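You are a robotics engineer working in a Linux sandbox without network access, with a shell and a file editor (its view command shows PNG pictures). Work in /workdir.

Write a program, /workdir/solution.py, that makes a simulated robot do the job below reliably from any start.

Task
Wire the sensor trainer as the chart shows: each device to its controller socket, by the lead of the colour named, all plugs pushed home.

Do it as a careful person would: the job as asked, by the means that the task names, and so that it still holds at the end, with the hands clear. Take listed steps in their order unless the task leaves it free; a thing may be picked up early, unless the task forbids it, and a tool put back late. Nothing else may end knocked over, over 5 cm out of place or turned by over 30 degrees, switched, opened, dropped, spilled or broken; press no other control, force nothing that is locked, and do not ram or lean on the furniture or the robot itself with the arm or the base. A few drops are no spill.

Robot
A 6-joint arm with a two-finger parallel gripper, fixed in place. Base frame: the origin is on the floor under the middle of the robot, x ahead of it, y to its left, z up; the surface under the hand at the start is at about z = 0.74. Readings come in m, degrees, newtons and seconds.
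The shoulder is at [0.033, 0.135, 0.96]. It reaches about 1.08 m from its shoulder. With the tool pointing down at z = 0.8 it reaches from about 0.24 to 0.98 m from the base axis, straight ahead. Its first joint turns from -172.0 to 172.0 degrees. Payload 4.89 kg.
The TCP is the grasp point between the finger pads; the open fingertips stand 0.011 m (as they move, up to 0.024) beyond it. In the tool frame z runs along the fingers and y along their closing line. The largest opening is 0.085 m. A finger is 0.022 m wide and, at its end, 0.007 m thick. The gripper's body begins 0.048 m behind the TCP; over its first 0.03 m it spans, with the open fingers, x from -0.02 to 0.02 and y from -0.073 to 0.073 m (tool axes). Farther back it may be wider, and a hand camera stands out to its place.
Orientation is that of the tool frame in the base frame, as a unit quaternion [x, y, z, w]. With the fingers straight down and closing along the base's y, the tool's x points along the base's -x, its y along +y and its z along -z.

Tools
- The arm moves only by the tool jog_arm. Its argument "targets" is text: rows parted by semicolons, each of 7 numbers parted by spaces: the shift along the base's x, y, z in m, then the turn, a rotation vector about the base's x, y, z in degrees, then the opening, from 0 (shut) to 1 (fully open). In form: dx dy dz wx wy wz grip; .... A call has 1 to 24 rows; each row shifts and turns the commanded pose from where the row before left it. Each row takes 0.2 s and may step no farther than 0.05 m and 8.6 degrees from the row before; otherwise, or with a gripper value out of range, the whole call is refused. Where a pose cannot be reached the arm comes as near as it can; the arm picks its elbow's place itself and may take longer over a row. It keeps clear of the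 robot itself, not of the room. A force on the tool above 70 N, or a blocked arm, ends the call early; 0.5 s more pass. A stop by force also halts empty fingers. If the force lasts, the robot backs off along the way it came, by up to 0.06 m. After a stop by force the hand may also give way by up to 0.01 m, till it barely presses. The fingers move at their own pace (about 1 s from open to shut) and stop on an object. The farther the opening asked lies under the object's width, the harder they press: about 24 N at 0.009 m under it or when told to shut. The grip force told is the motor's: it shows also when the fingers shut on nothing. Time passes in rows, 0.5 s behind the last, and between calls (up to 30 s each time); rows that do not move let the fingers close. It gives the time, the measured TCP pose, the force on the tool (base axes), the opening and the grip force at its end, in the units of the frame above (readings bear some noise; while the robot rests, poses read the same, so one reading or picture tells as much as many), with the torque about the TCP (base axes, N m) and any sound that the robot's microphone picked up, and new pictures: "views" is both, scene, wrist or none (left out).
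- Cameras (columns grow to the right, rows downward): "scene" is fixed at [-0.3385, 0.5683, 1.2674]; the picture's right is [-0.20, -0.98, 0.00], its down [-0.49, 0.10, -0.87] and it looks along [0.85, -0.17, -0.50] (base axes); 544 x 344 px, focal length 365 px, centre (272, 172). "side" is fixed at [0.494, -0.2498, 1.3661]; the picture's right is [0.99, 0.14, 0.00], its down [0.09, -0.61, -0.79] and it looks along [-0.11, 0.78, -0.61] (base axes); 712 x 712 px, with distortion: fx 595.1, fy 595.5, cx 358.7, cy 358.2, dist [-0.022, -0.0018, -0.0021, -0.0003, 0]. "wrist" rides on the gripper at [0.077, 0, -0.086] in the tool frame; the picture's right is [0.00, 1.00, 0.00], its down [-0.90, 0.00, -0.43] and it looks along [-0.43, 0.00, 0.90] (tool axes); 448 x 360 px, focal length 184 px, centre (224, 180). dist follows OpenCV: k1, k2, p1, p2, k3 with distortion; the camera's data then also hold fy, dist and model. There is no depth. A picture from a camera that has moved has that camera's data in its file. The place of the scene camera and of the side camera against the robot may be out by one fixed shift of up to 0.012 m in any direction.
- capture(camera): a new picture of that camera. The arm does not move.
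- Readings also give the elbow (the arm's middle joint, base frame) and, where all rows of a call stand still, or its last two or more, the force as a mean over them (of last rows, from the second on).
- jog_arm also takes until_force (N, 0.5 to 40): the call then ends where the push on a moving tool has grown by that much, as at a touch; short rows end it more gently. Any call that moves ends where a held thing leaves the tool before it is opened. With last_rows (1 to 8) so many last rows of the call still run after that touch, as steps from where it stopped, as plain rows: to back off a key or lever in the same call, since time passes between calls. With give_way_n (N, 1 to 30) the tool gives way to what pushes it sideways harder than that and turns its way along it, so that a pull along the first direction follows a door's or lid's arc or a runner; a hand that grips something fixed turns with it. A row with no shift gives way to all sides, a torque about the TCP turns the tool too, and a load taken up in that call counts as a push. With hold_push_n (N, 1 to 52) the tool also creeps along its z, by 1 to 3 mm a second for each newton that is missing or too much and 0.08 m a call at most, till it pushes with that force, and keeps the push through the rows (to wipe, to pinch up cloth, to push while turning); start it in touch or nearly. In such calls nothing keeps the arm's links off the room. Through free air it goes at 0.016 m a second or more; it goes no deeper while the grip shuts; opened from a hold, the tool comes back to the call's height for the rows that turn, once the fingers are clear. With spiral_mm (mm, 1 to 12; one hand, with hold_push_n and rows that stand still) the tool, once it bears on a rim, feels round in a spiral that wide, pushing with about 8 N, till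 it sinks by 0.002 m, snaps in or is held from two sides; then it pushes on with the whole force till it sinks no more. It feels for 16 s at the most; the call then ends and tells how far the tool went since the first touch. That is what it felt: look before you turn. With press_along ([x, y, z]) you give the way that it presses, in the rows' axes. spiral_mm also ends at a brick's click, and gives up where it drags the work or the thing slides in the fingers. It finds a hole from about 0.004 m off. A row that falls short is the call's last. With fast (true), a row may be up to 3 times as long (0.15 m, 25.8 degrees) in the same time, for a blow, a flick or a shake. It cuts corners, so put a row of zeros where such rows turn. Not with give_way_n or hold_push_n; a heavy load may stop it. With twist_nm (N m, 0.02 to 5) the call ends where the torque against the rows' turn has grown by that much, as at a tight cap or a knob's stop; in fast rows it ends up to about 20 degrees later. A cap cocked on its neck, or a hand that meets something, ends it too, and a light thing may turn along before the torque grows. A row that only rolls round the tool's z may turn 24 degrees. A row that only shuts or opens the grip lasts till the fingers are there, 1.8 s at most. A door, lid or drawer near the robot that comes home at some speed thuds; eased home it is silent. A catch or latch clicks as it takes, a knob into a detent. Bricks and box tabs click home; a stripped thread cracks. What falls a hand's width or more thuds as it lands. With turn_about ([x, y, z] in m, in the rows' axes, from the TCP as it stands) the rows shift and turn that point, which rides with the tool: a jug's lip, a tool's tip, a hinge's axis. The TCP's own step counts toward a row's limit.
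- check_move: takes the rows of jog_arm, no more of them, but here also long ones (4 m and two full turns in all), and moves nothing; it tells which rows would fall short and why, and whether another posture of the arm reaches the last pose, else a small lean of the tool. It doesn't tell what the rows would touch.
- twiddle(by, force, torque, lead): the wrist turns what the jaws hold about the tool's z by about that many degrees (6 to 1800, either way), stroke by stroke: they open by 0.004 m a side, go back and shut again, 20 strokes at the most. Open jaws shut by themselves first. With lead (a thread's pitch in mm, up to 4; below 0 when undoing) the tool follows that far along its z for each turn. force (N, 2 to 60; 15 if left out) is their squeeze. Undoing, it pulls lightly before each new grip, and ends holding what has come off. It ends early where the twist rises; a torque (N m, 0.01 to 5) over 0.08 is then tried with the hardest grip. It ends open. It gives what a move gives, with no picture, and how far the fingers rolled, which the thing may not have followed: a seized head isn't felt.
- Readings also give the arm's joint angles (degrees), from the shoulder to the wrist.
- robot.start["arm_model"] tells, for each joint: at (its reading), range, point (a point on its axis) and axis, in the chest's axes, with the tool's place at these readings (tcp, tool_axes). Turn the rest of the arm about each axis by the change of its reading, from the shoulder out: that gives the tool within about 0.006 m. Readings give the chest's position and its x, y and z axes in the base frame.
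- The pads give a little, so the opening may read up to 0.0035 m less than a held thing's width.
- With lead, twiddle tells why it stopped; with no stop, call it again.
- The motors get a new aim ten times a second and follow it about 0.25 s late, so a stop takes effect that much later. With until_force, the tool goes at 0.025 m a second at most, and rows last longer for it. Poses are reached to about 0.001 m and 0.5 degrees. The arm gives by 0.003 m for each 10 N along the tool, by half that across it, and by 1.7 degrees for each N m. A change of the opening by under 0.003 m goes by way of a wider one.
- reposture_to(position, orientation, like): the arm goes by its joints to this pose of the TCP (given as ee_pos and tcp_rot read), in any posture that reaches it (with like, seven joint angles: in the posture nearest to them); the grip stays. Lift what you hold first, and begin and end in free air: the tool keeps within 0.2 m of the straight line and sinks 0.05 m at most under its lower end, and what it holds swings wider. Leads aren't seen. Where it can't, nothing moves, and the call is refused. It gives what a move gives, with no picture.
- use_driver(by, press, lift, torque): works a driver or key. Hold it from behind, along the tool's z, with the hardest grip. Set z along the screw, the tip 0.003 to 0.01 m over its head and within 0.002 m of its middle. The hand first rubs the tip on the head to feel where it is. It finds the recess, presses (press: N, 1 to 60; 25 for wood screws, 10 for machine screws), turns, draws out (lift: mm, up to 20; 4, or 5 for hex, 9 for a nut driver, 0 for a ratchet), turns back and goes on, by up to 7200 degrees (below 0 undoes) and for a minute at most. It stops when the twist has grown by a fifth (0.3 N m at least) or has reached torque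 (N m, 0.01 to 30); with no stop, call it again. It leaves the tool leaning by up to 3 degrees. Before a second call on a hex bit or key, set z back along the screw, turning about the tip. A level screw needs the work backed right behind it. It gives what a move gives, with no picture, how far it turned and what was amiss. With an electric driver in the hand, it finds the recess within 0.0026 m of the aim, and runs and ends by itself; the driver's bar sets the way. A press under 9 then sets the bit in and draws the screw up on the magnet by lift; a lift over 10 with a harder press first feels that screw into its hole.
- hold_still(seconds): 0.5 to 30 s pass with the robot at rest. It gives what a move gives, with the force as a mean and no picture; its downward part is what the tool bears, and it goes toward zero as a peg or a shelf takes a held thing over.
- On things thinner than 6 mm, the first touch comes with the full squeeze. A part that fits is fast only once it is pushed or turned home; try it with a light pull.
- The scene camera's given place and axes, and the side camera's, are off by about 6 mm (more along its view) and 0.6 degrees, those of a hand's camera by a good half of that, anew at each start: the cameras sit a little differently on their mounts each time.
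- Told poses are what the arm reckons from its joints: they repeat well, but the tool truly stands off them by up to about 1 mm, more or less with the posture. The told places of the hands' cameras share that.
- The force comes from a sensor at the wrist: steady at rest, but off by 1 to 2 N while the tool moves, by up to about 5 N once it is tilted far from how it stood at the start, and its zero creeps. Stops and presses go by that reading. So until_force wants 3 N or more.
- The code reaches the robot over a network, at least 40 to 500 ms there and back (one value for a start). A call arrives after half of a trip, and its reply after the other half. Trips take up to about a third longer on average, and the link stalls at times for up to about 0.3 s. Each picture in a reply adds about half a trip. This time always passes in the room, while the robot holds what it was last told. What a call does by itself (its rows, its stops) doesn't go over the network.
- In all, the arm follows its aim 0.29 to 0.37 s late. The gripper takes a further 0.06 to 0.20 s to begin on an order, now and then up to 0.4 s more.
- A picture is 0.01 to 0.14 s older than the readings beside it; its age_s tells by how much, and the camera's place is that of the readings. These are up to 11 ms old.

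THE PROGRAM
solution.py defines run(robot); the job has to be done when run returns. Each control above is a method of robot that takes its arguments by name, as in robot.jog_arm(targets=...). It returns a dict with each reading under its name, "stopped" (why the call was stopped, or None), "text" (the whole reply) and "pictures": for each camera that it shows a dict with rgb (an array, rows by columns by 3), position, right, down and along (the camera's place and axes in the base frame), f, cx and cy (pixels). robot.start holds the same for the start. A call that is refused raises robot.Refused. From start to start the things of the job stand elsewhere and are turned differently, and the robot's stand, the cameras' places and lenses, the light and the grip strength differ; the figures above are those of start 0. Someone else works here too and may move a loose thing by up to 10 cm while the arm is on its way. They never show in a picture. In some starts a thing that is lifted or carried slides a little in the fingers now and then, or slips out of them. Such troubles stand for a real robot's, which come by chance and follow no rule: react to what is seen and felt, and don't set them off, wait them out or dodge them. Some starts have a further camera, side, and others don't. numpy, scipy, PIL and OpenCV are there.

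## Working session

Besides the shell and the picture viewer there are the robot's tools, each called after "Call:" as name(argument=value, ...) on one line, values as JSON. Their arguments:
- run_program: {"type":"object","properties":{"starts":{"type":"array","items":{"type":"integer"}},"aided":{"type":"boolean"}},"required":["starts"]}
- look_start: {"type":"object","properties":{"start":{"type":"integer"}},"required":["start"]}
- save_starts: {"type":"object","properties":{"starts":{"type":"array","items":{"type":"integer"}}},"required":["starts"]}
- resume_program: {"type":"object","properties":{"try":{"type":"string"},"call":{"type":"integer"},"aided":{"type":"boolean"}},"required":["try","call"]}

Start 0 reads:
t: 0.0
ee_pos: [0.4117, 0.2055, 1.0936]
tcp_rot: [0.0, 1.0, 0.0, 0.001]
ft_force: [0.0, 0.0, 0.0]
torque: [0.0, 0.0, 0.0]
width: 0.0852
grasp_force: 0.1
joint angles: [11.1, -14.4, 0.0, 109.7, 95.4, 90.0, 11.1]
elbow: [-0.045, -0.0141, 1.3719]
chest position: [0.0, 0.0001, 0.96]
chest axes: [[1.0, 0.0, 0.0], [0.0, 1.0, 0.0], [0.0, 0.0, 1.0]]
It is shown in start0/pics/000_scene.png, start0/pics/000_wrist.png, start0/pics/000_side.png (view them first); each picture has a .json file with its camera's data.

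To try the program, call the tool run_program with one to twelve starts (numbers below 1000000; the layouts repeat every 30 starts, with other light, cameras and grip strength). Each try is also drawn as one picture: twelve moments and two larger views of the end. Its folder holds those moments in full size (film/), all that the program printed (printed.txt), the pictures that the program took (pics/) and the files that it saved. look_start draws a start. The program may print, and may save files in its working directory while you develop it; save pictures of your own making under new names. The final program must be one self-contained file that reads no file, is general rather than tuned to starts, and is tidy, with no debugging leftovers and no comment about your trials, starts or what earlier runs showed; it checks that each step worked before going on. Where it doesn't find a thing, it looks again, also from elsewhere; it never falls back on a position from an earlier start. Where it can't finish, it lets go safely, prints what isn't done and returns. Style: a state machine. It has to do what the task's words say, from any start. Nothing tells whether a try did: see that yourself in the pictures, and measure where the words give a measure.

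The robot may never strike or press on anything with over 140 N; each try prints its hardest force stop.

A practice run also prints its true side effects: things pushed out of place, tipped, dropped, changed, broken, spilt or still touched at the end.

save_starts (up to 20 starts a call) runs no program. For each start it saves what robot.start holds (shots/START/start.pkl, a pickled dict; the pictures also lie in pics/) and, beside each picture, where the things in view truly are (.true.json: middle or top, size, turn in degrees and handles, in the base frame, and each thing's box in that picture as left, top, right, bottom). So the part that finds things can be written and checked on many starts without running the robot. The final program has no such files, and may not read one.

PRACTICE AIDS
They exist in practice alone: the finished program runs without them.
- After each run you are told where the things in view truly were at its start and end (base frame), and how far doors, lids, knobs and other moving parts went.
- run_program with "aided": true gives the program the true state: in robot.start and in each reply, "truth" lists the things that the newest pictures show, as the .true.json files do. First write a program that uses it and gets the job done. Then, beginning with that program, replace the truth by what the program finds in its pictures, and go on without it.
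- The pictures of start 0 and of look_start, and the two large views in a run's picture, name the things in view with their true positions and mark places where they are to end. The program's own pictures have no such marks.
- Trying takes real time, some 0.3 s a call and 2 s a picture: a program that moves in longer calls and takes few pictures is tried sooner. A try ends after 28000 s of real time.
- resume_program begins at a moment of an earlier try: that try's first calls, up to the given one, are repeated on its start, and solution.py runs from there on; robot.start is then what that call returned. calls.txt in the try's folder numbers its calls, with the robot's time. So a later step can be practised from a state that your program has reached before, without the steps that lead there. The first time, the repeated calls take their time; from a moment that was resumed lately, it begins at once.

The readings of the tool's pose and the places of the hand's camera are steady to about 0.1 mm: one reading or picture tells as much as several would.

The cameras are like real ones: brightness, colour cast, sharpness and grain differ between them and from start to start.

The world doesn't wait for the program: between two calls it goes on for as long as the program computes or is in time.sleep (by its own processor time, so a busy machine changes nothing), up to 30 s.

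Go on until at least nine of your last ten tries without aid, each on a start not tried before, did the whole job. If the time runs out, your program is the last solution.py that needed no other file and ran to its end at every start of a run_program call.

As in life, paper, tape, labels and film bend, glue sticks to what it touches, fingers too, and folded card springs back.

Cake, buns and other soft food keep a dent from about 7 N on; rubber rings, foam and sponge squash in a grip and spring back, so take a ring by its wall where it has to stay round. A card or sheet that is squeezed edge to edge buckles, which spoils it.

```bash
cd /workdir; ls -laR . | head -50; cat start0/pics/*.json; nproc; python3 -V; python3 -c "import cv2, scipy, numpy; print(cv2.__version__, scipy.__version__, numpy.__version__)"
```

```text
.:
total 16
drwxr-xr-x  4 agent agent 4096 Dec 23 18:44 .
drwxr-xr-x 22 root  root  4096 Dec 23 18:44 ..
drwxr-xr-x  2 agent agent 4096 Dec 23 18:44 pics
drwxr-xr-x  3 agent agent 4096 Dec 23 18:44 start0

./pics:
total 8
drwxr-xr-x 2 agent agent 4096 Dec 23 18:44 .
drwxr-xr-x 4 agent agent 4096 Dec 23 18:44 ..

./start0:
total 12
drwxr-xr-x 3 agent agent 4096 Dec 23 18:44 .
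drwxr-xr-x 4 agent agent 4096 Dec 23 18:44 ..
drwxr-xr-x 2 agent agent 4096 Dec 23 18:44 pics

./start0/pics:
total 1176
drwxr-xr-x 2 agent agent   4096 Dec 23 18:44 .
drwxr-xr-x 3 agent agent   4096 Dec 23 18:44 ..
-rw-r--r-- 1 agent agent    199 Jan  1  1970 000_scene.json
-rw-r--r-- 1 agent agent 281708 Jan  1  1970 000_scene.png
-rw-r--r-- 1 agent agent    276 Jan  1  1970 000_side.json
-rw-r--r-- 1 agent agent 671516 Jan  1  1970 000_side.png
-rw-r--r-- 1 agent agent    194 Jan  1  1970 000_wrist.json
-rw-r--r-- 1 agent agent 226670 Jan  1  1970 000_wrist.png
{"position": [-0.3385, 0.5683, 1.2674], "right": [-0.2007, -0.9797, 0.0], "down": [-0.4859, 0.0995, -0.8683], "along": [0.8507, -0.1743, -0.496], "f": 365.1, "cx": 272.0, "cy": 172.0, "age_s": 0.036}{"position": [0.494, -0.2498, 1.3661], "right": [0.9899, 0.1418, 0.0], "down": [0.0868, -0.606, -0.7907], "along": [-0.1121, 0.7828, -0.6122], "f": 595.1, "cx": 358.7, "cy": 358.2, "fy": 595.5, "dist": [-0.022, -0.0018, -0.0021, -0.0003, 0], "model": "radial", "age_s": 0.031}{"position": [0.3352, 0.2065, 1.1802], "right": [-0.0005, 1.0, -0.0002], "down": [0.9023, 0.0006, 0.4312], "along": [0.4312, -0.0, -0.9023], "f": 183.5, "cx": 224.0, "cy": 180.0, "age_s": 0.023}2
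Python 3.13.15
4.12.0 1.16.1 2.3.5
```

View /workdir/start0/pics/000_scene.png

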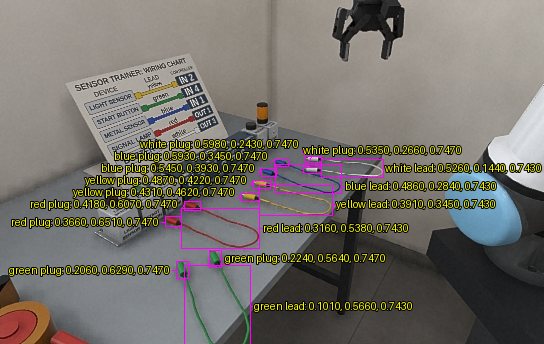

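View /workdir/start0/pics/000_wrist.png

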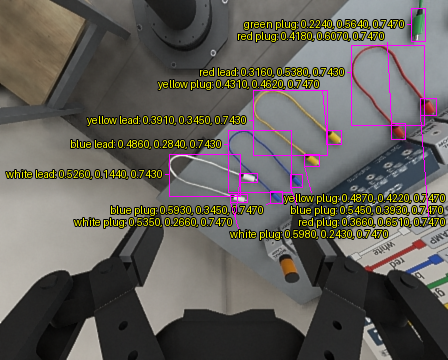

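View /workdir/start0/pics/000_side.png

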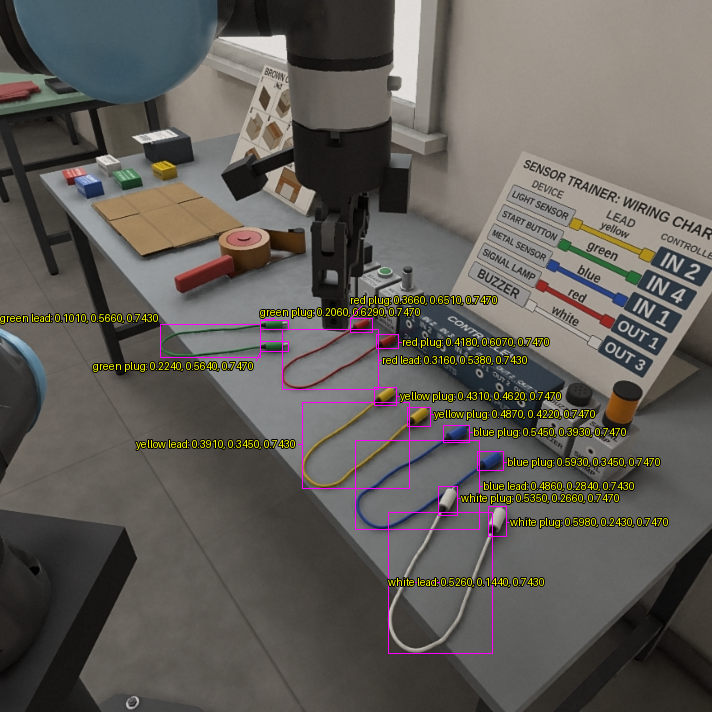

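Call:
save_starts(starts=[0,1,2,3,4,5,6,7,8,9,10,11,12,13,14,15,16,17,18,19])

```text
shots/0: start.pkl, pics/000_scene.true.json, pics/000_wrist.true.json, pics/000_side.true.json
shots/1: start.pkl, pics/000_scene.true.json, pics/000_wrist.true.json, pics/000_side.true.json
shots/2: start.pkl, pics/000_scene.true.json, pics/000_wrist.true.json, pics/000_side.true.json
shots/3: start.pkl, pics/000_scene.true.json, pics/000_wrist.true.json, pics/000_side.true.json
shots/4: start.pkl, pics/000_scene.true.json, pics/000_wrist.true.json, pics/000_side.true.json
shots/5: start.pkl, pics/000_scene.true.json, pics/000_wrist.true.json, pics/000_side.true.json
shots/6: start.pkl, pics/000_scene.true.json, pics/000_wrist.true.json, pics/000_side.true.json
shots/7: start.pkl, pics/000_scene.true.json, pics/000_wrist.true.json, pics/000_side.true.json
shots/8: start.pkl, pics/000_scene.true.json, pics/000_wrist.true.json, pics/000_side.true.json
shots/9: start.pkl, pics/000_scene.true.json, pics/000_wrist.true.json, pics/000_side.true.json
shots/10: start.pkl, pics/000_scene.true.json, pics/000_wrist.true.json, pics/000_side.true.json
shots/11: start.pkl, pics/000_scene.true.json, pics/000_wrist.true.json, pics/000_side.true.json
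shots/12: start.pkl, pics/000_scene.true.json, pics/000_wrist.true.json, pics/000_side.true.json
shots/13: start.pkl, pics/000_scene.true.json, pics/000_wrist.true.json, pics/000_side.true.json
shots/14: start.pkl, pics/000_scene.true.json, pics/000_wrist.true.json, pics/000_side.true.json
shots/15: start.pkl, pics/000_scene.true.json, pics/000_wrist.true.json, pics/000_side.true.json
shots/16: start.pkl, pics/000_scene.true.json, pics/000_wrist.true.json, pics/000_side.true.json
shots/17: start.pkl, pics/000_scene.true.json, pics/000_wrist.true.json, pics/000_side.true.json
shots/18: start.pkl, pics/000_scene.true.json, pics/000_wrist.true.json, pics/000_side.true.json
shots/19: start.pkl, pics/000_scene.true.json, pics/000_wrist.true.json, pics/000_side.true.json
```

Call:
look_start(start=1)

```text
t: 0.0
ee_pos: [0.1162, -0.56, 1.0265]
tcp_rot: [0.0, 1.0, 0.0, 0.0]
ft_force: [0.0, 0.0, 0.0]
torque: [0.0, 0.0, 0.0]
width: 0.0853
grasp_force: 0.2
joint angles: [-98.0, 9.6, 0.0, 96.8, 106.4, 90.0, -98.0]
elbow: [0.0569, -0.0709, 1.379]
chest position: [-0.0001, 0.0002, 0.9599]
chest axes: [[1.0, 0.0, 0.0], [0.0, 1.0, 0.0], [0.0, 0.0, 1.0]]
pictures: runs/002_start1/pics/000_scene.png, runs/002_start1/pics/000_wrist.png, runs/002_start1/pics/000_side.png
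```

Call:
save_starts(starts=[20,21,22,23,24,25,26,27,28,29])

```text
shots/20: start.pkl, pics/000_scene.true.json, pics/000_wrist.true.json, pics/000_side.true.json
shots/21: start.pkl, pics/000_scene.true.json, pics/000_wrist.true.json, pics/000_side.true.json
shots/22: start.pkl, pics/000_scene.true.json, pics/000_wrist.true.json, pics/000_side.true.json
shots/23: start.pkl, pics/000_scene.true.json, pics/000_wrist.true.json, pics/000_side.true.json
shots/24: start.pkl, pics/000_scene.true.json, pics/000_wrist.true.json, pics/000_side.true.json
shots/25: start.pkl, pics/000_scene.true.json, pics/000_wrist.true.json, pics/000_side.true.json
shots/26: start.pkl, pics/000_scene.true.json, pics/000_wrist.true.json, pics/000_side.true.json
shots/27: start.pkl, pics/000_scene.true.json, pics/000_wrist.true.json, pics/000_side.true.json
shots/28: start.pkl, pics/000_scene.true.json, pics/000_wrist.true.json, pics/000_side.true.json
shots/29: start.pkl, pics/000_scene.true.json, pics/000_wrist.true.json, pics/000_side.true.json
```

```bash
cd /workdir; ls shots/0 shots/0/pics; cat shots/0/pics/000_side.true.json; python3 -c "
import pickle
s=pickle.load(open('shots/0/start.pkl','rb'))
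for k,v in s.items():
    if k=='pictures':
        for c,p in v.items(): print(c,{a:(b if a!='rgb' else b.shape) for a,b in p.items()})
    else: print(k,v)
"
```

```text
shots/0:
pics
start.pkl

shots/0/pics:
000_scene.json
000_scene.png
000_scene.true.json
000_side.json
000_side.png
000_side.true.json
000_wrist.json
000_wrist.png
000_wrist.true.json
{"time_s": 0.0, "things": [{"name": "yellow lead", "centre": [0.391, 0.345, 0.743], "corners": [[0.333, 0.299, 0.742], [0.366, 0.27, 0.742], [0.474, 0.404, 0.747], [0.418, 0.443, 0.747]], "top_z": 0.748, "box": [302, 402, 409, 488]}, {"name": "yellow plug", "centre": [0.431, 0.462, 0.747], "size": [0.015, 0.015, 0.05], "yaw": -35.0, "tilt": 90, "foot_top_z": [0.74, 0.755], "box": [374, 387, 396, 405]}, {"name": "yellow plug", "centre": [0.487, 0.422, 0.747], "size": [0.015, 0.015, 0.05], "yaw": -35.0, "tilt": 90, "foot_top_z": [0.74, 0.755], "box": [407, 407, 430, 426]}, {"name": "green lead", "centre": [0.101, 0.566, 0.743], "corners": [[0.033, 0.529, 0.74], [0.202, 0.558, 0.747], [0.184, 0.623, 0.747], [0.024, 0.568, 0.741]], "top_z": 0.748, "box": [160, 324, 260, 357]}, {"name": "green plug", "centre": [0.206, 0.629, 0.747], "size": [0.015, 0.015, 0.05], "yaw": -75.0, "tilt": 90, "foot_top_z": [0.739, 0.756], "box": [260, 320, 288, 329]}, {"name": "green plug", "centre": [0.224, 0.564, 0.747], "size": [0.015, 0.015, 0.05], "yaw": -75.0, "tilt": 90, "foot_top_z": [0.74, 0.755], "box": [260, 341, 288, 351]}, {"name": "blue lead", "centre": [0.486, 0.284, 0.743], "corners": [[0.418, 0.252, 0.742], [0.451, 0.215, 0.742], [0.577, 0.329, 0.747], [0.529, 0.376, 0.747]], "top_z": 0.748, "box": [355, 440, 479, 529]}, {"name": "blue plug", "centre": [0.545, 0.393, 0.747], "size": [0.015, 0.015, 0.05], "yaw": -44.0, "tilt": 90, "foot_top_z":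 [0.74, 0.755], "box": [443, 425, 469, 442]}, {"name": "blue plug", "centre": [0.593, 0.345, 0.747], "size": [0.015, 0.015, 0.05], "yaw": -45.0, "tilt": 90, "foot_top_z": [0.74, 0.755], "box": [477, 451, 503, 470]}, {"name": "red lead", "centre": [0.316, 0.538, 0.743], "corners": [[0.254, 0.501, 0.742], [0.291, 0.467, 0.742], [0.404, 0.59, 0.747], [0.351, 0.633, 0.747]], "top_z": 0.748, "box": [282, 329, 378, 389]}, {"name": "red plug", "centre": [0.366, 0.651, 0.747], "size": [0.015, 0.015, 0.05], "yaw": -40.0, "tilt": 90, "foot_top_z": [0.74, 0.755], "box": [350, 318, 372, 332]}, {"name": "red plug", "centre": [0.418, 0.607, 0.747], "size": [0.015, 0.015, 0.05], "yaw": -40.0, "tilt": 90, "foot_top_z": [0.74, 0.755], "box": [376, 334, 398, 348]}, {"name": "white lead", "centre": [0.526, 0.144, 0.743], "corners": [[0.482, 0.078, 0.74], [0.518, 0.067, 0.741], [0.591, 0.222, 0.747], [0.527, 0.245, 0.747]], "top_z": 0.748, "box": [388, 512, 492, 653]}, {"name": "white plug", "centre": [0.535, 0.266, 0.747], "size": [0.015, 0.015, 0.05], "yaw": -20.0, "tilt": 90, "foot_top_z": [0.74, 0.755], "box": [438, 486, 457, 515]}, {"name": "white plug", "centre": [0.598, 0.243, 0.747], "size": [0.015, 0.015, 0.05], "yaw": -20.0, "tilt": 90, "foot_top_z": [0.74, 0.755], "box": [488, 506, 506, 536]}]}stopped None
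text t: 0.0
ee_pos: [0.4117, 0.2055, 1.0936]
tcp_rot: [0.0, 1.0, 0.0, 0.001]
ft_force: [0.0, 0.0, 0.0]
torque: [0.0, 0.0, 0.0]
width: 0.0852
grasp_force: 0.1
joint angles: [11.1, -14.4, 0.0, 109.7, 95.4, 90.0, 11.1]
elbow: [-0.045, -0.0141, 1.3719]
chest position: [0.0, 0.0001, 0.96]
chest axes: [[1.0, 0.0, 0.0], [0.0, 1.0, 0.0], [0.0, 0.0, 1.0]]
t 0.0
ee_pos [0.4117, 0.2055, 1.0936]
tcp_rot [0.0, 1.0, 0.0, 0.001]
ft_force [0.0, 0.0, 0.0]
torque [0.0, 0.0, 0.0]
width 0.0852
grasp_force 0.1
joint angles [11.1, -14.4, 0.0, 109.7, 95.4, 90.0, 11.1]
elbow [-0.045, -0.0141, 1.3719]
chest position [0.0, 0.0001, 0.96]
chest axes [[1.0, 0.0, 0.0], [0.0, 1.0, 0.0], [0.0, 0.0, 1.0]]
scene {'position': array([-0.3385,  0.5683,  1.2674]), 'right': array([-0.2007, -0.9797,  0.    ]), 'down': array([-0.4859,  0.0995, -0.8683]), 'along': array([ 0.8507, -0.1743, -0.496 ]), 'f': 365.1, 'cx': 272.0, 'cy': 172.0, 'age_s': 0.036, 'rgb': (344, 544, 3)}
wrist {'position': array([0.3352, 0.2065, 1.1802]), 'right': array([-5.e-04,  1.e+00, -2.e-04]), 'down': array([9.023e-01, 6.000e-04, 4.312e-01]), 'along': array([ 0.4312, -0.    , -0.9023]), 'f': 183.5, 'cx': 224.0, 'cy': 180.0, 'age_s': 0.023, 'rgb': (360, 448, 3)}
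side {'position': array([ 0.494 , -0.2498,  1.3661]), 'right': array([0.9899, 0.1418, 0.    ]), 'down': array([ 0.0868, -0.606 , -0.7907]), 'along': array([-0.1121,  0.7828, -0.6122]), 'f': 595.1, 'cx': 358.7, 'cy': 358.2, 'fy': 595.5, 'dist': array([-0.022 , -0.0018, -0.0021, -0.0003,  0.    ]), 'model': 'radial', 'age_s': 0.031, 'rgb': (712, 712, 3)}
arm_model {'at': [11.11, -14.44, 0.0, 109.74, 95.38, 90.02, 11.09], 'range': [[-170.0, 170.0], [-95.0, 112.0], [0.0, 0.0], [2.0, 164.0], [-66.0, 273.0], [-170.0, 170.0], [-175.0, 175.0]], 'point': [[0.06, 0.0, 0.0], [0.0334, 0.1354, 0.0], [0.0334, 0.1354, 0.0], [-0.0453, -0.0135, 0.4116], [0.3377, 0.0617, 0.3754], [0.3132, 0.1863, 0.3754], [0.4115, 0.2055, 0.2755]], 'axis': [[0.0, 0.0, 1.0], [-0.1927, 0.9813, 0.0], [0.0, 0.0, 0.0], [-0.1927, 0.9813, 0.0], [0.1927, -0.9813, 0.0], [-0.9813, -0.1927, -0.0014], [0.0014, 0.0, -1.0]], 'slides': [False, False, False, False, False, False, False], 'tcp': [0.4117, 0.2055, 0.1335], 'tool_axes': [[-1.0, -0.0004, -0.0014], [-0.0004, 1.0, 0.0], [0.0014, 0.0, -1.0]]}
```

View /workdir/shots/0/pics/000_side.png

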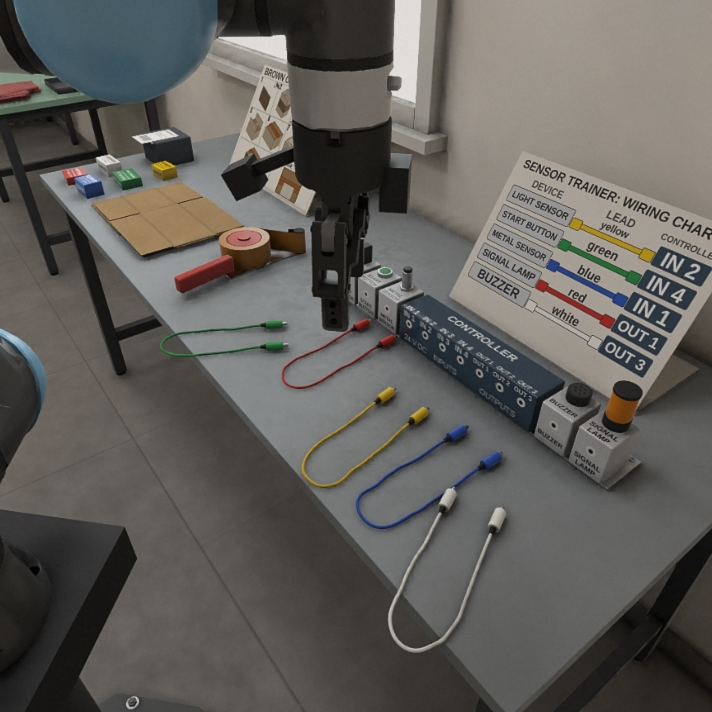

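```bash
cd /workdir; mkdir -p tmp; cat > tmp/mont.py <<'E'
import pickle, numpy as np, cv2, json
for i in range(30):
    s=pickle.load(open(f'shots/{i}/start.pkl','rb'))
    P=s['pictures']
    print(i, s['ee_pos'], s['tcp_rot'], s['chest position'], {c:(p['rgb'].shape[:2],p['f'],np.round(p['position'],2).tolist(), 'dist' in p) for c,p in P.items()})
for cam in ['scene','side','wrist']:
  for g in range(0,30,6):
    ims=[]
    for i in range(g,g+6):
        s=pickle.load(open(f'shots/{i}/start.pkl','rb'))
        p=s['pictures'].get(cam)
        im=np.zeros((560,660,3),np.uint8)
        if p is not None:
            a=p['rgb'][:,:,::-1]; k=min(660/a.shape[1],560/a.shape[0]); a=cv2.resize(a,None,fx=k,fy=k,interpolation=cv2.INTER_CUBIC)
            im[:a.shape[0],:a.shape[1]]=a[:560,:660]
        cv2.putText(im,str(i),(5,25),0,1,(0,255,255),2)
        ims.append(im)
    cv2.imwrite(f'tmp/m_{cam}_{g}.png',np.vstack([np.hstack(ims[:3]),np.hstack(ims[3:])]))
E
python3 tmp/mont.py
```

```text
0 [0.4117, 0.2055, 1.0936] [0.0, 1.0, 0.0, 0.001] [0.0, 0.0001, 0.96] {'scene': ((344, 544), 365.1, [-0.34, 0.57, 1.27], False), 'wrist': ((360, 448), 183.5, [0.34, 0.21, 1.18], False), 'side': ((712, 712), 595.1, [0.49, -0.25, 1.37], True)}
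1 [0.1162, -0.56, 1.0265] [0.0, 1.0, 0.0, 0.0] [-0.0001, 0.0002, 0.9599] {'scene': ((344, 544), 472.6, [0.64, 0.67, 1.38], False), 'wrist': ((360, 448), 183.5, [0.04, -0.56, 1.11], False), 'side': ((712, 712), 925.3, [0.37, 0.81, 1.95], True)}
2 [0.3936, -0.2386, 1.0621] [0.001, 1.0, 0.0, 0.001] [0.0001, -0.0001, 0.96] {'scene': ((344, 544), 472.6, [-0.07, 1.83, 1.52], False), 'wrist': ((360, 448), 183.5, [0.32, -0.24, 1.15], False), 'side': ((712, 712), 746.5, [0.3, 0.33, 1.61], True)}
3 [0.3568, 0.2847, 1.0311] [-0.001, 1.0, 0.0, 0.0] [0.0, 0.0001, 0.9599] {'scene': ((344, 544), 472.6, [0.06, 0.98, 1.3], False), 'wrist': ((360, 448), 183.5, [0.28, 0.28, 1.12], False), 'side': ((712, 712), 683.6, [0.18, -0.6, 1.34], True)}
4 [0.3059, -0.4993, 1.0627] [-0.001, 1.0, 0.0, 0.0] [-0.0001, -0.0001, 0.9599] {'scene': ((344, 544), 472.6, [0.19, 0.92, 1.31], False), 'wrist': ((360, 448), 183.5, [0.23, -0.5, 1.15], False), 'side': ((712, 712), 790.3, [0.35, 0.35, 1.59], True)}
5 [0.5722, 0.2881, 1.114] [-0.001, 1.0, -0.001, 0.0] [-0.0, -0.0001, 0.9601] {'scene': ((344, 544), 472.6, [0.49, 1.11, 1.21], False), 'wrist': ((360, 448), 183.5, [0.49, 0.29, 1.2], False), 'side': ((712, 712), 861.0, [0.06, -0.6, 1.81], True)}
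6 [0.5454, -0.2417, 1.0591] [-0.001, 1.0, -0.001, 0.0] [-0.0, -0.0002, 0.9601] {'scene': ((344, 544), 426.6, [0.18, 0.57, 1.25], False), 'wrist': ((360, 448), 183.5, [0.47, -0.24, 1.15], False), 'side': ((712, 712), 925.3, [-0.11, 1.07, 1.77], True)}
7 [0.0434, -0.5947, 1.0382] [0.0, 1.0, 0.0, -0.001] [0.0, 0.0, 0.9599] {'scene': ((344, 544), 416.5, [0.7, 0.31, 1.23], False), 'wrist': ((360, 448), 183.5, [-0.03, -0.59, 1.13], False), 'side': ((712, 712), 925.3, [0.38, 0.63, 2.14], True)}
8 [0.5487, 0.1132, 1.0415] [0.0, 1.0, 0.0, 0.0] [0.0, 0.0001, 0.9603] {'scene': ((344, 544), 378.9, [0.39, 0.59, 1.23], False), 'wrist': ((360, 448), 183.5, [0.47, 0.11, 1.13], False), 'side': ((712, 712), 683.9, [0.31, -0.55, 1.58], True)}
9 [0.3852, -0.4053, 1.064] [0.0, 1.0, -0.001, 0.0] [0.0001, 0.0001, 0.9599] {'scene': ((344, 544), 472.6, [0.06, 0.9, 1.14], False), 'wrist': ((360, 448), 183.5, [0.31, -0.41, 1.15], False), 'side': ((712, 712), 736.8, [0.36, 0.37, 1.57], True)}
10 [0.5757, 0.0994, 1.0909] [-0.001, 1.0, 0.0, 0.0] [-0.0002, -0.0, 0.9599] {'scene': ((344, 544), 442.8, [0.2, -0.76, 1.27], False), 'wrist': ((360, 448), 183.5, [0.5, 0.1, 1.18], False), 'side': ((712, 712), 925.3, [-0.07, -0.81, 2.2], True)}
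11 [0.5362, -0.1493, 1.034] [0.0, 1.0, 0.0, 0.0] [0.0001, 0.0002, 0.9601] {'scene': ((344, 544), 408.0, [0.28, 0.59, 1.26], False), 'wrist': ((360, 448), 183.5, [0.46, -0.15, 1.12], False), 'side': ((712, 712), 670.7, [0.52, -0.53, 1.6], True)}
12 [0.4442, 0.2896, 1.0662] [-0.001, 1.0, 0.0, -0.001] [0.0001, -0.0, 0.9599] {'scene': ((344, 544), 472.6, [0.46, 1.09, 1.35], False), 'wrist': ((360, 448), 183.5, [0.37, 0.29, 1.15], False), 'side': ((712, 712), 755.4, [0.49, -0.5, 1.63], True)}
13 [0.5585, -0.2695, 1.0513] [0.0, 1.0, 0.0, 0.0] [0.0002, -0.0, 0.96] {'scene': ((344, 544), 470.7, [0.4, 0.72, 1.15], False), 'wrist': ((360, 448), 183.5, [0.48, -0.27, 1.14], False), 'side': ((712, 712), 925.3, [-0.12, 0.96, 1.88], True)}
14 [0.4972, 0.2768, 1.0735] [-0.001, 1.0, 0.0, 0.001] [0.0, 0.0, 0.9599] {'scene': ((344, 544), 432.0, [0.47, 0.74, 1.14], False), 'wrist': ((360, 448), 183.5, [0.42, 0.28, 1.16], False), 'side': ((712, 712), 627.9, [0.29, -0.54, 1.6], True)}
15 [0.599, 0.145, 1.0555] [0.0, 1.0, 0.0, 0.0] [-0.0, -0.0, 0.96] {'scene': ((344, 544), 472.6, [-0.39, 2.3, 1.66], False), 'wrist': ((360, 448), 183.5, [0.52, 0.15, 1.14], False), 'side': ((712, 712), 675.6, [0.46, -0.77, 1.43], True)}
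16 [0.5441, 0.2513, 1.0182] [0.0, 1.0, 0.0, 0.0] [0.0001, 0.0001, 0.9599] {'scene': ((344, 544), 380.6, [0.28, -0.63, 1.23], False), 'wrist': ((360, 448), 183.5, [0.47, 0.25, 1.11], False), 'side': ((712, 712), 925.3, [0.45, -0.7, 1.83], True)}
17 [0.5984, -0.0751, 1.1208] [0.0, 1.0, 0.0, 0.0] [0.0, 0.0, 0.9601] {'scene': ((344, 544), 435.8, [0.29, 0.78, 1.18], False), 'wrist': ((360, 448), 183.5, [0.52, -0.08, 1.21], False), 'side': ((712, 712), 925.3, [0.03, 0.68, 1.77], True)}
18 [0.4226, -0.1692, 1.0612] [-0.002, 1.0, 0.001, -0.001] [-0.0001, -0.0, 0.9601] {'scene': ((344, 544), 472.6, [0.64, 0.77, 1.14], False), 'wrist': ((360, 448), 183.5, [0.35, -0.17, 1.15], False), 'side': ((712, 712), 673.1, [0.48, -0.72, 1.36], True)}
19 [0.4038, 0.2236, 1.0375] [0.001, 1.0, -0.001, -0.001] [0.0, 0.0, 0.9601] {'scene': ((344, 544), 397.7, [0.39, -0.73, 1.26], False), 'wrist': ((360, 448), 183.5, [0.33, 0.22, 1.12], False), 'side': ((712, 712), 925.3, [0.21, 0.87, 1.54], True)}
20 [0.5817, -0.0281, 1.0195] [0.0, 1.0, 0.0, -0.001] [-0.0001, 0.0001, 0.96] {'scene': ((344, 544), 472.6, [0.29, 0.93, 1.25], False), 'wrist': ((360, 448), 183.5, [0.5, -0.03, 1.11], False), 'side': ((712, 712), 714.4, [0.53, -0.67, 1.46], True)}
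21 [0.4502, -0.4036, 1.09] [0.0, 1.0, -0.001, 0.0] [0.0002, -0.0001, 0.96] {'scene': ((344, 544), 425.1, [0.32, 0.62, 1.12], False), 'wrist': ((360, 448), 183.5, [0.37, -0.4, 1.18], False), 'side': ((712, 712), 717.8, [0.62, -0.62, 1.61], True)}
22 [0.4204, 0.2037, 1.0144] [0.0, 1.0, 0.0, 0.0] [0.0, -0.0001, 0.96] {'scene': ((344, 544), 455.7, [0.0, -0.54, 1.22], False), 'wrist': ((360, 448), 183.5, [0.34, 0.2, 1.1], False), 'side': ((712, 712), 925.3, [0.21, 0.8, 1.69], True)}
23 [0.5568, 0.0673, 1.0213] [0.002, 1.0, 0.0, 0.0] [-0.0, -0.0, 0.96] {'scene': ((344, 544), 391.1, [0.3, 0.78, 1.18], False), 'wrist': ((360, 448), 183.5, [0.48, 0.07, 1.11], False), 'side': ((712, 712), 632.0, [0.23, -0.62, 1.33], True)}
24 [0.3089, 0.344, 1.1159] [0.0, 1.0, 0.0, 0.0] [-0.0, 0.0001, 0.9599] {'scene': ((344, 544), 456.2, [-0.4, 0.54, 1.13], False), 'wrist': ((360, 448), 183.5, [0.23, 0.34, 1.2], False), 'side': ((712, 712), 587.0, [0.68, -0.05, 1.61], True)}
25 [0.4309, -0.0583, 1.0174] [0.0, 1.0, 0.0, 0.0] [0.0, -0.0001, 0.9601] {'scene': ((344, 544), 396.9, [0.17, 0.57, 1.19], False), 'wrist': ((360, 448), 183.5, [0.35, -0.06, 1.1], False), 'side': ((712, 712), 657.5, [0.35, -0.71, 1.33], True)}
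26 [0.3959, -0.4597, 1.0484] [-0.002, 1.0, 0.0, 0.0] [0.0001, 0.0001, 0.96] {'scene': ((344, 544), 472.6, [0.09, 1.02, 1.15], False), 'wrist': ((360, 448), 183.5, [0.32, -0.46, 1.14], False), 'side': ((712, 712), 925.3, [-0.04, 0.94, 2.05], True)}
27 [0.4061, 0.3074, 1.0813] [0.0, 1.0, 0.0, 0.0] [-0.0, -0.0001, 0.96] {'scene': ((344, 544), 472.6, [0.03, 0.69, 1.09], False), 'wrist': ((360, 448), 183.5, [0.33, 0.31, 1.17], False), 'side': ((712, 712), 859.7, [-0.01, -0.71, 1.68], True)}
28 [0.5578, -0.0536, 1.0536] [0.0, 1.0, 0.0, 0.0] [-0.0, 0.0, 0.9602] {'scene': ((344, 544), 472.6, [-0.0, -0.47, 1.19], False), 'wrist': ((360, 448), 183.5, [0.48, -0.05, 1.14], False), 'side': ((712, 712), 748.6, [0.21, 0.77, 1.33], True)}
29 [0.4047, -0.4197, 1.0428] [-0.001, 1.0, 0.0, 0.0] [0.0001, -0.0, 0.9599] {'scene': ((344, 544), 472.6, [0.28, 0.65, 1.06], False), 'wrist': ((360, 448), 183.5, [0.33, -0.42, 1.13], False), 'side': ((712, 712), 613.9, [0.44, -0.62, 1.59], True)}
```

View /workdir/tmp/m_side_0.png

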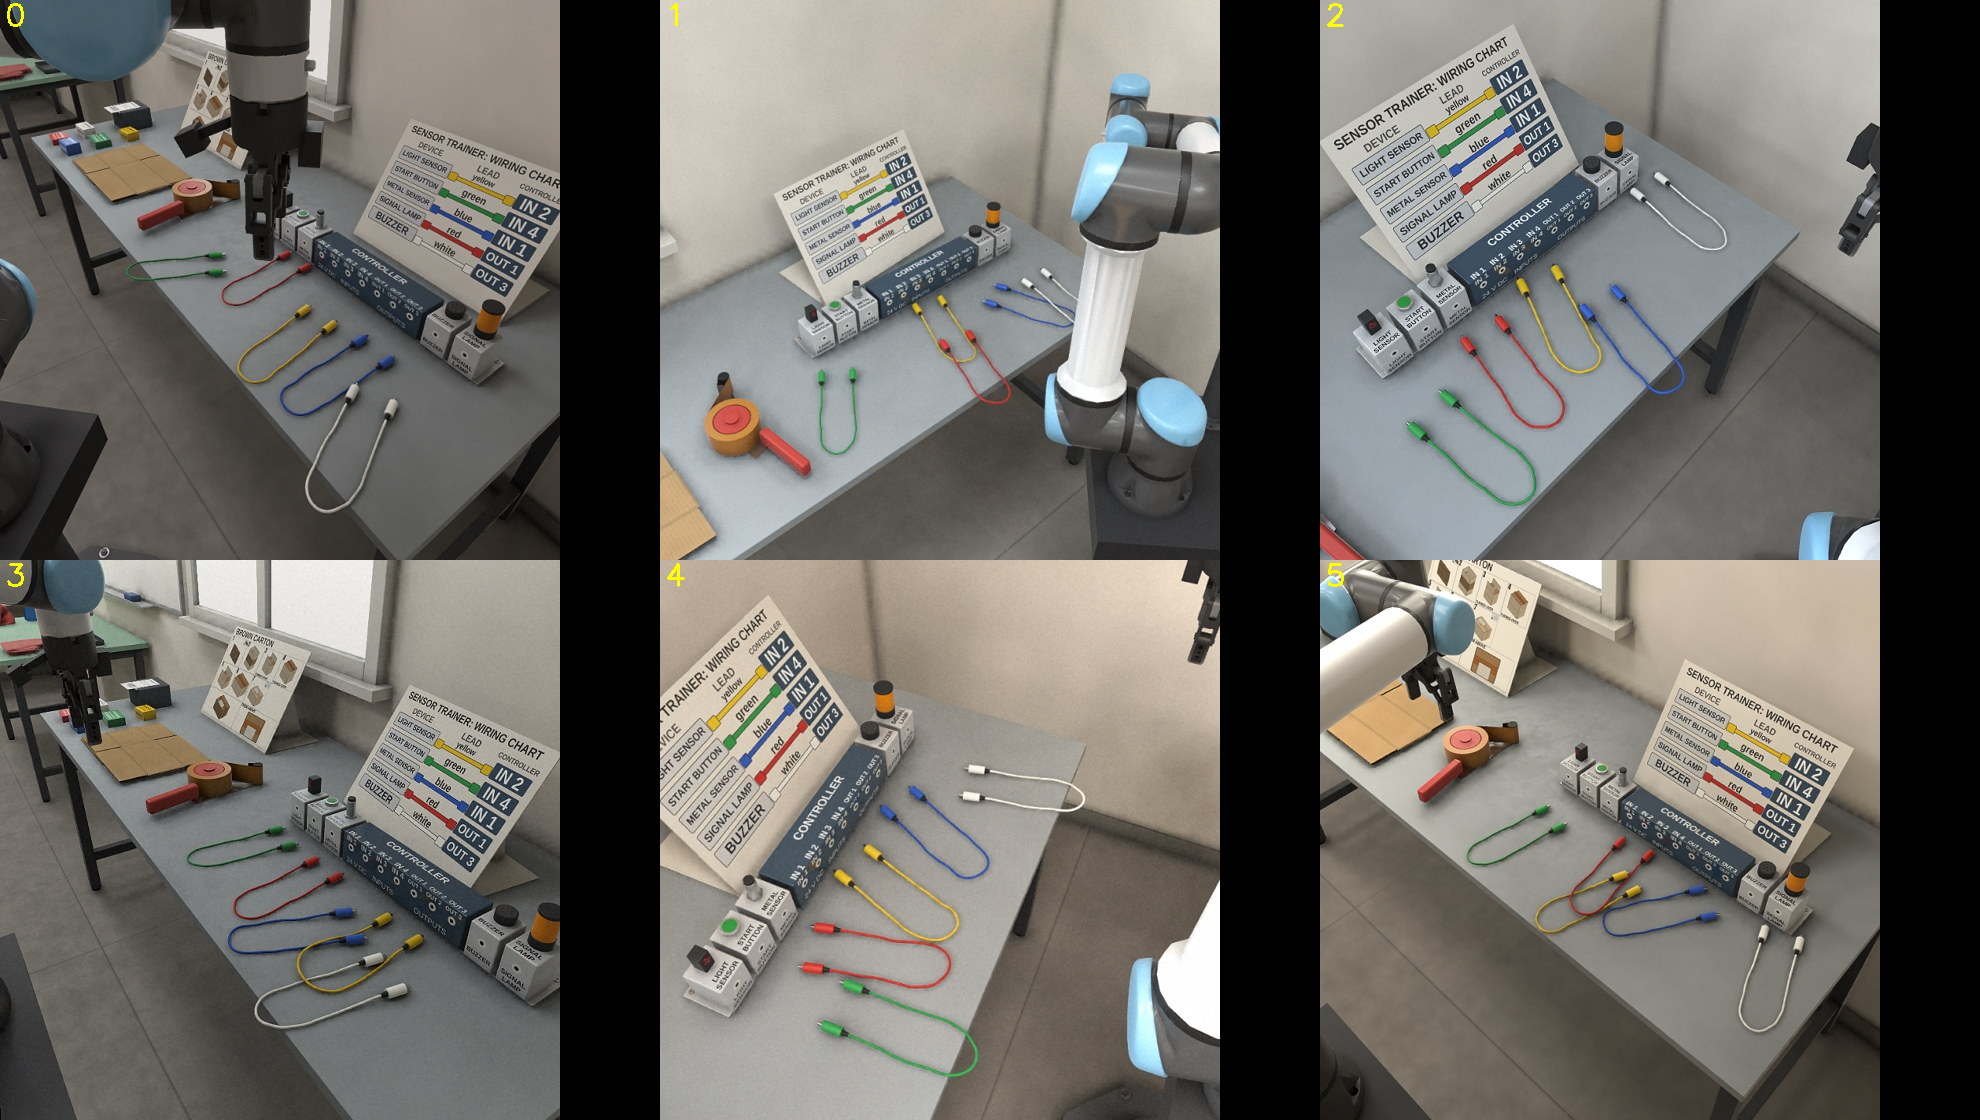

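View /workdir/tmp/m_scene_0.png

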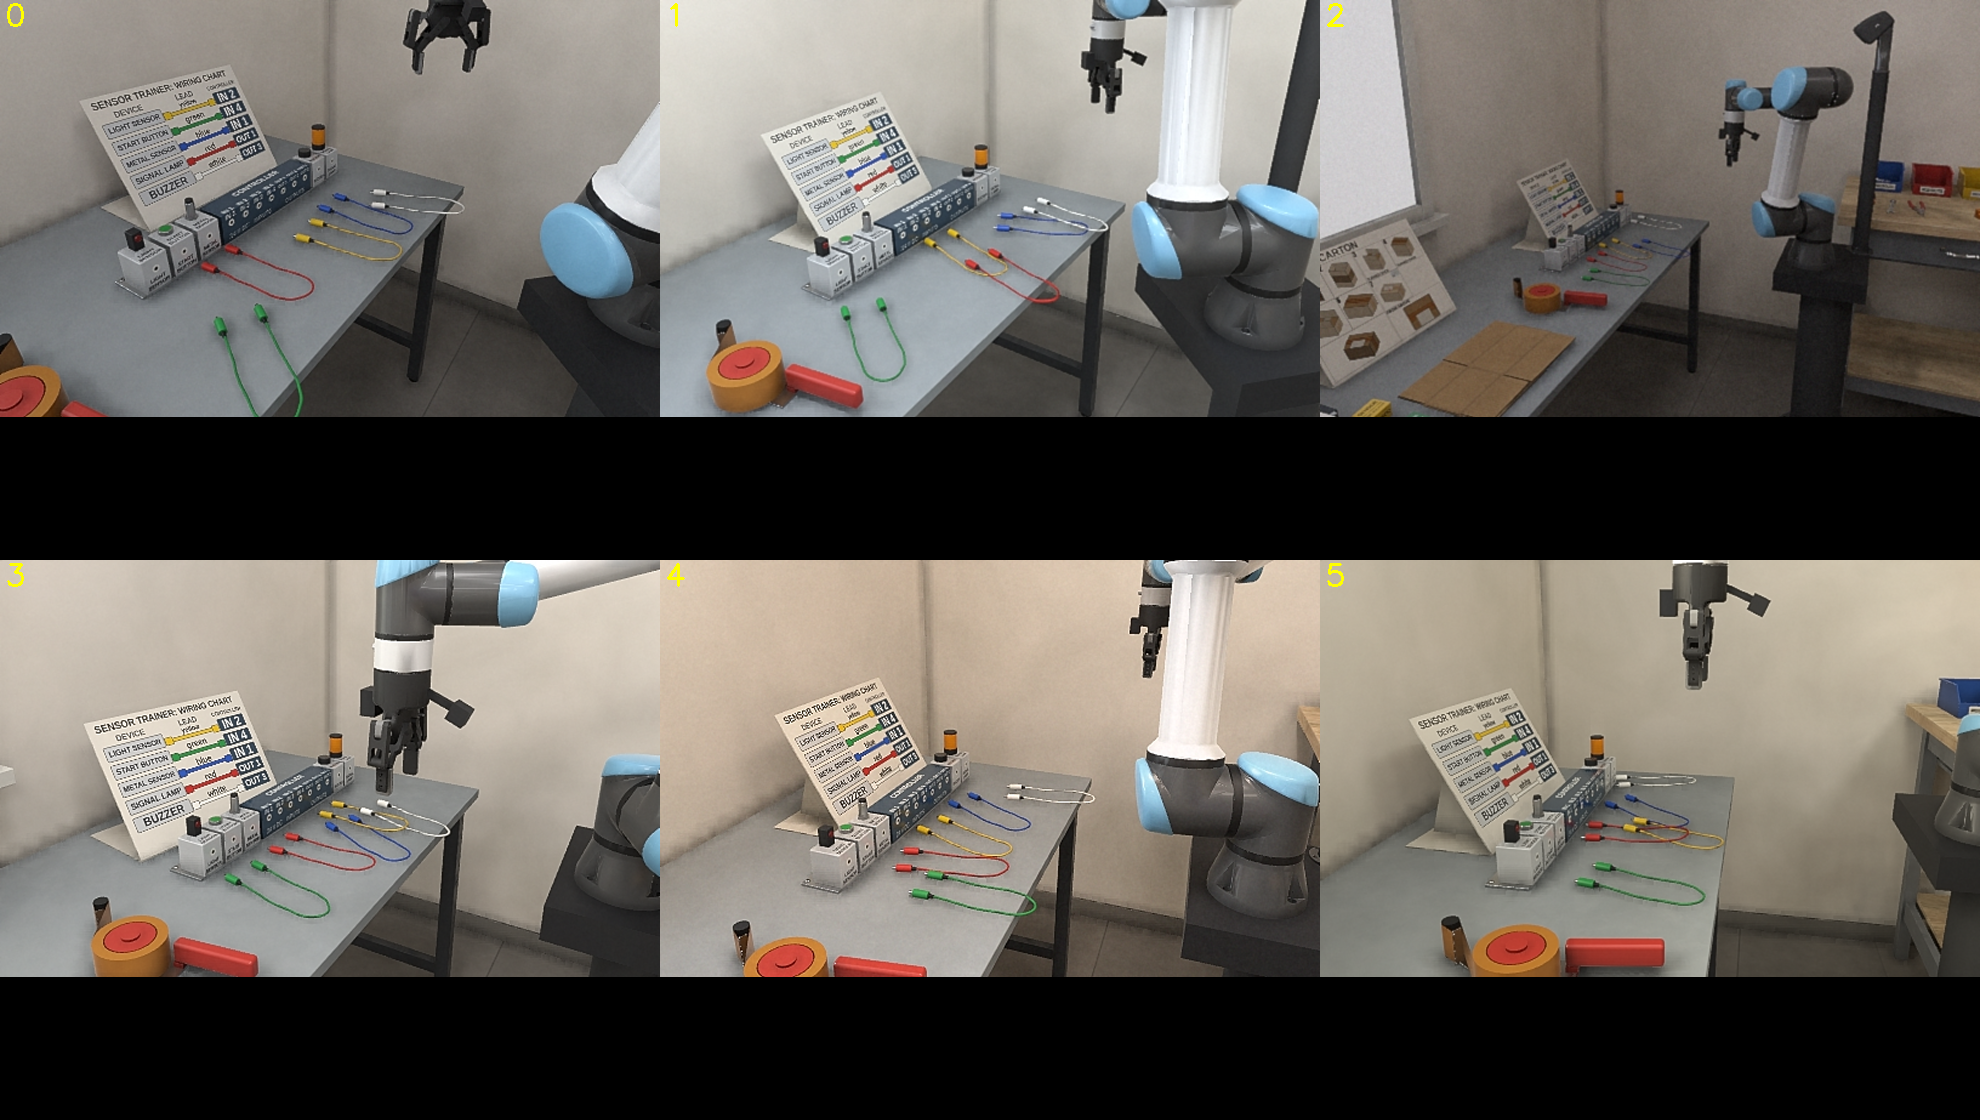

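```bash
cd /workdir; cat > tmp/mont2.py <<'E'
import pickle, numpy as np, cv2, json
def proj(p,X):
    d=np.asarray(X)-p['position']; z=d@p['along']
    return np.stack([p['cx']+p['f']*(d@p['right'])/z,p['cy']+p['f']*(d@p['down'])/z],-1)
for g in range(6,30,12):
    ims=[]
    for i in range(g,g+12):
        s=pickle.load(open(f'shots/{i}/start.pkl','rb'))
        p=s['pictures']['side']
        T=json.load(open(f'shots/{i}/pics/000_side.true.json'))['things']
        B=np.array([t['box'] for t in T])
        c=np.array([(B[:,0].min()+B[:,2].max())/2,(B[:,1].min()+B[:,3].max())/2-70])
        x0=int(np.clip(c[0]-280,0,712-560));y0=int(np.clip(c[1]-260,0,712-520))
        im=p['rgb'][y0:y0+520,x0:x0+560,::-1].copy()
        im=cv2.resize(im,(490,455),interpolation=cv2.INTER_AREA)
        cv2.putText(im,str(i),(5,25),0,1,(0,255,255),2)
        ims.append(im)
    cv2.imwrite(f'tmp/m2_{g}.png',np.vstack([np.hstack(ims[k:k+4]) for k in (0,4,8)]))
E
python3 tmp/mont2.py
```

```text
(no output)
```

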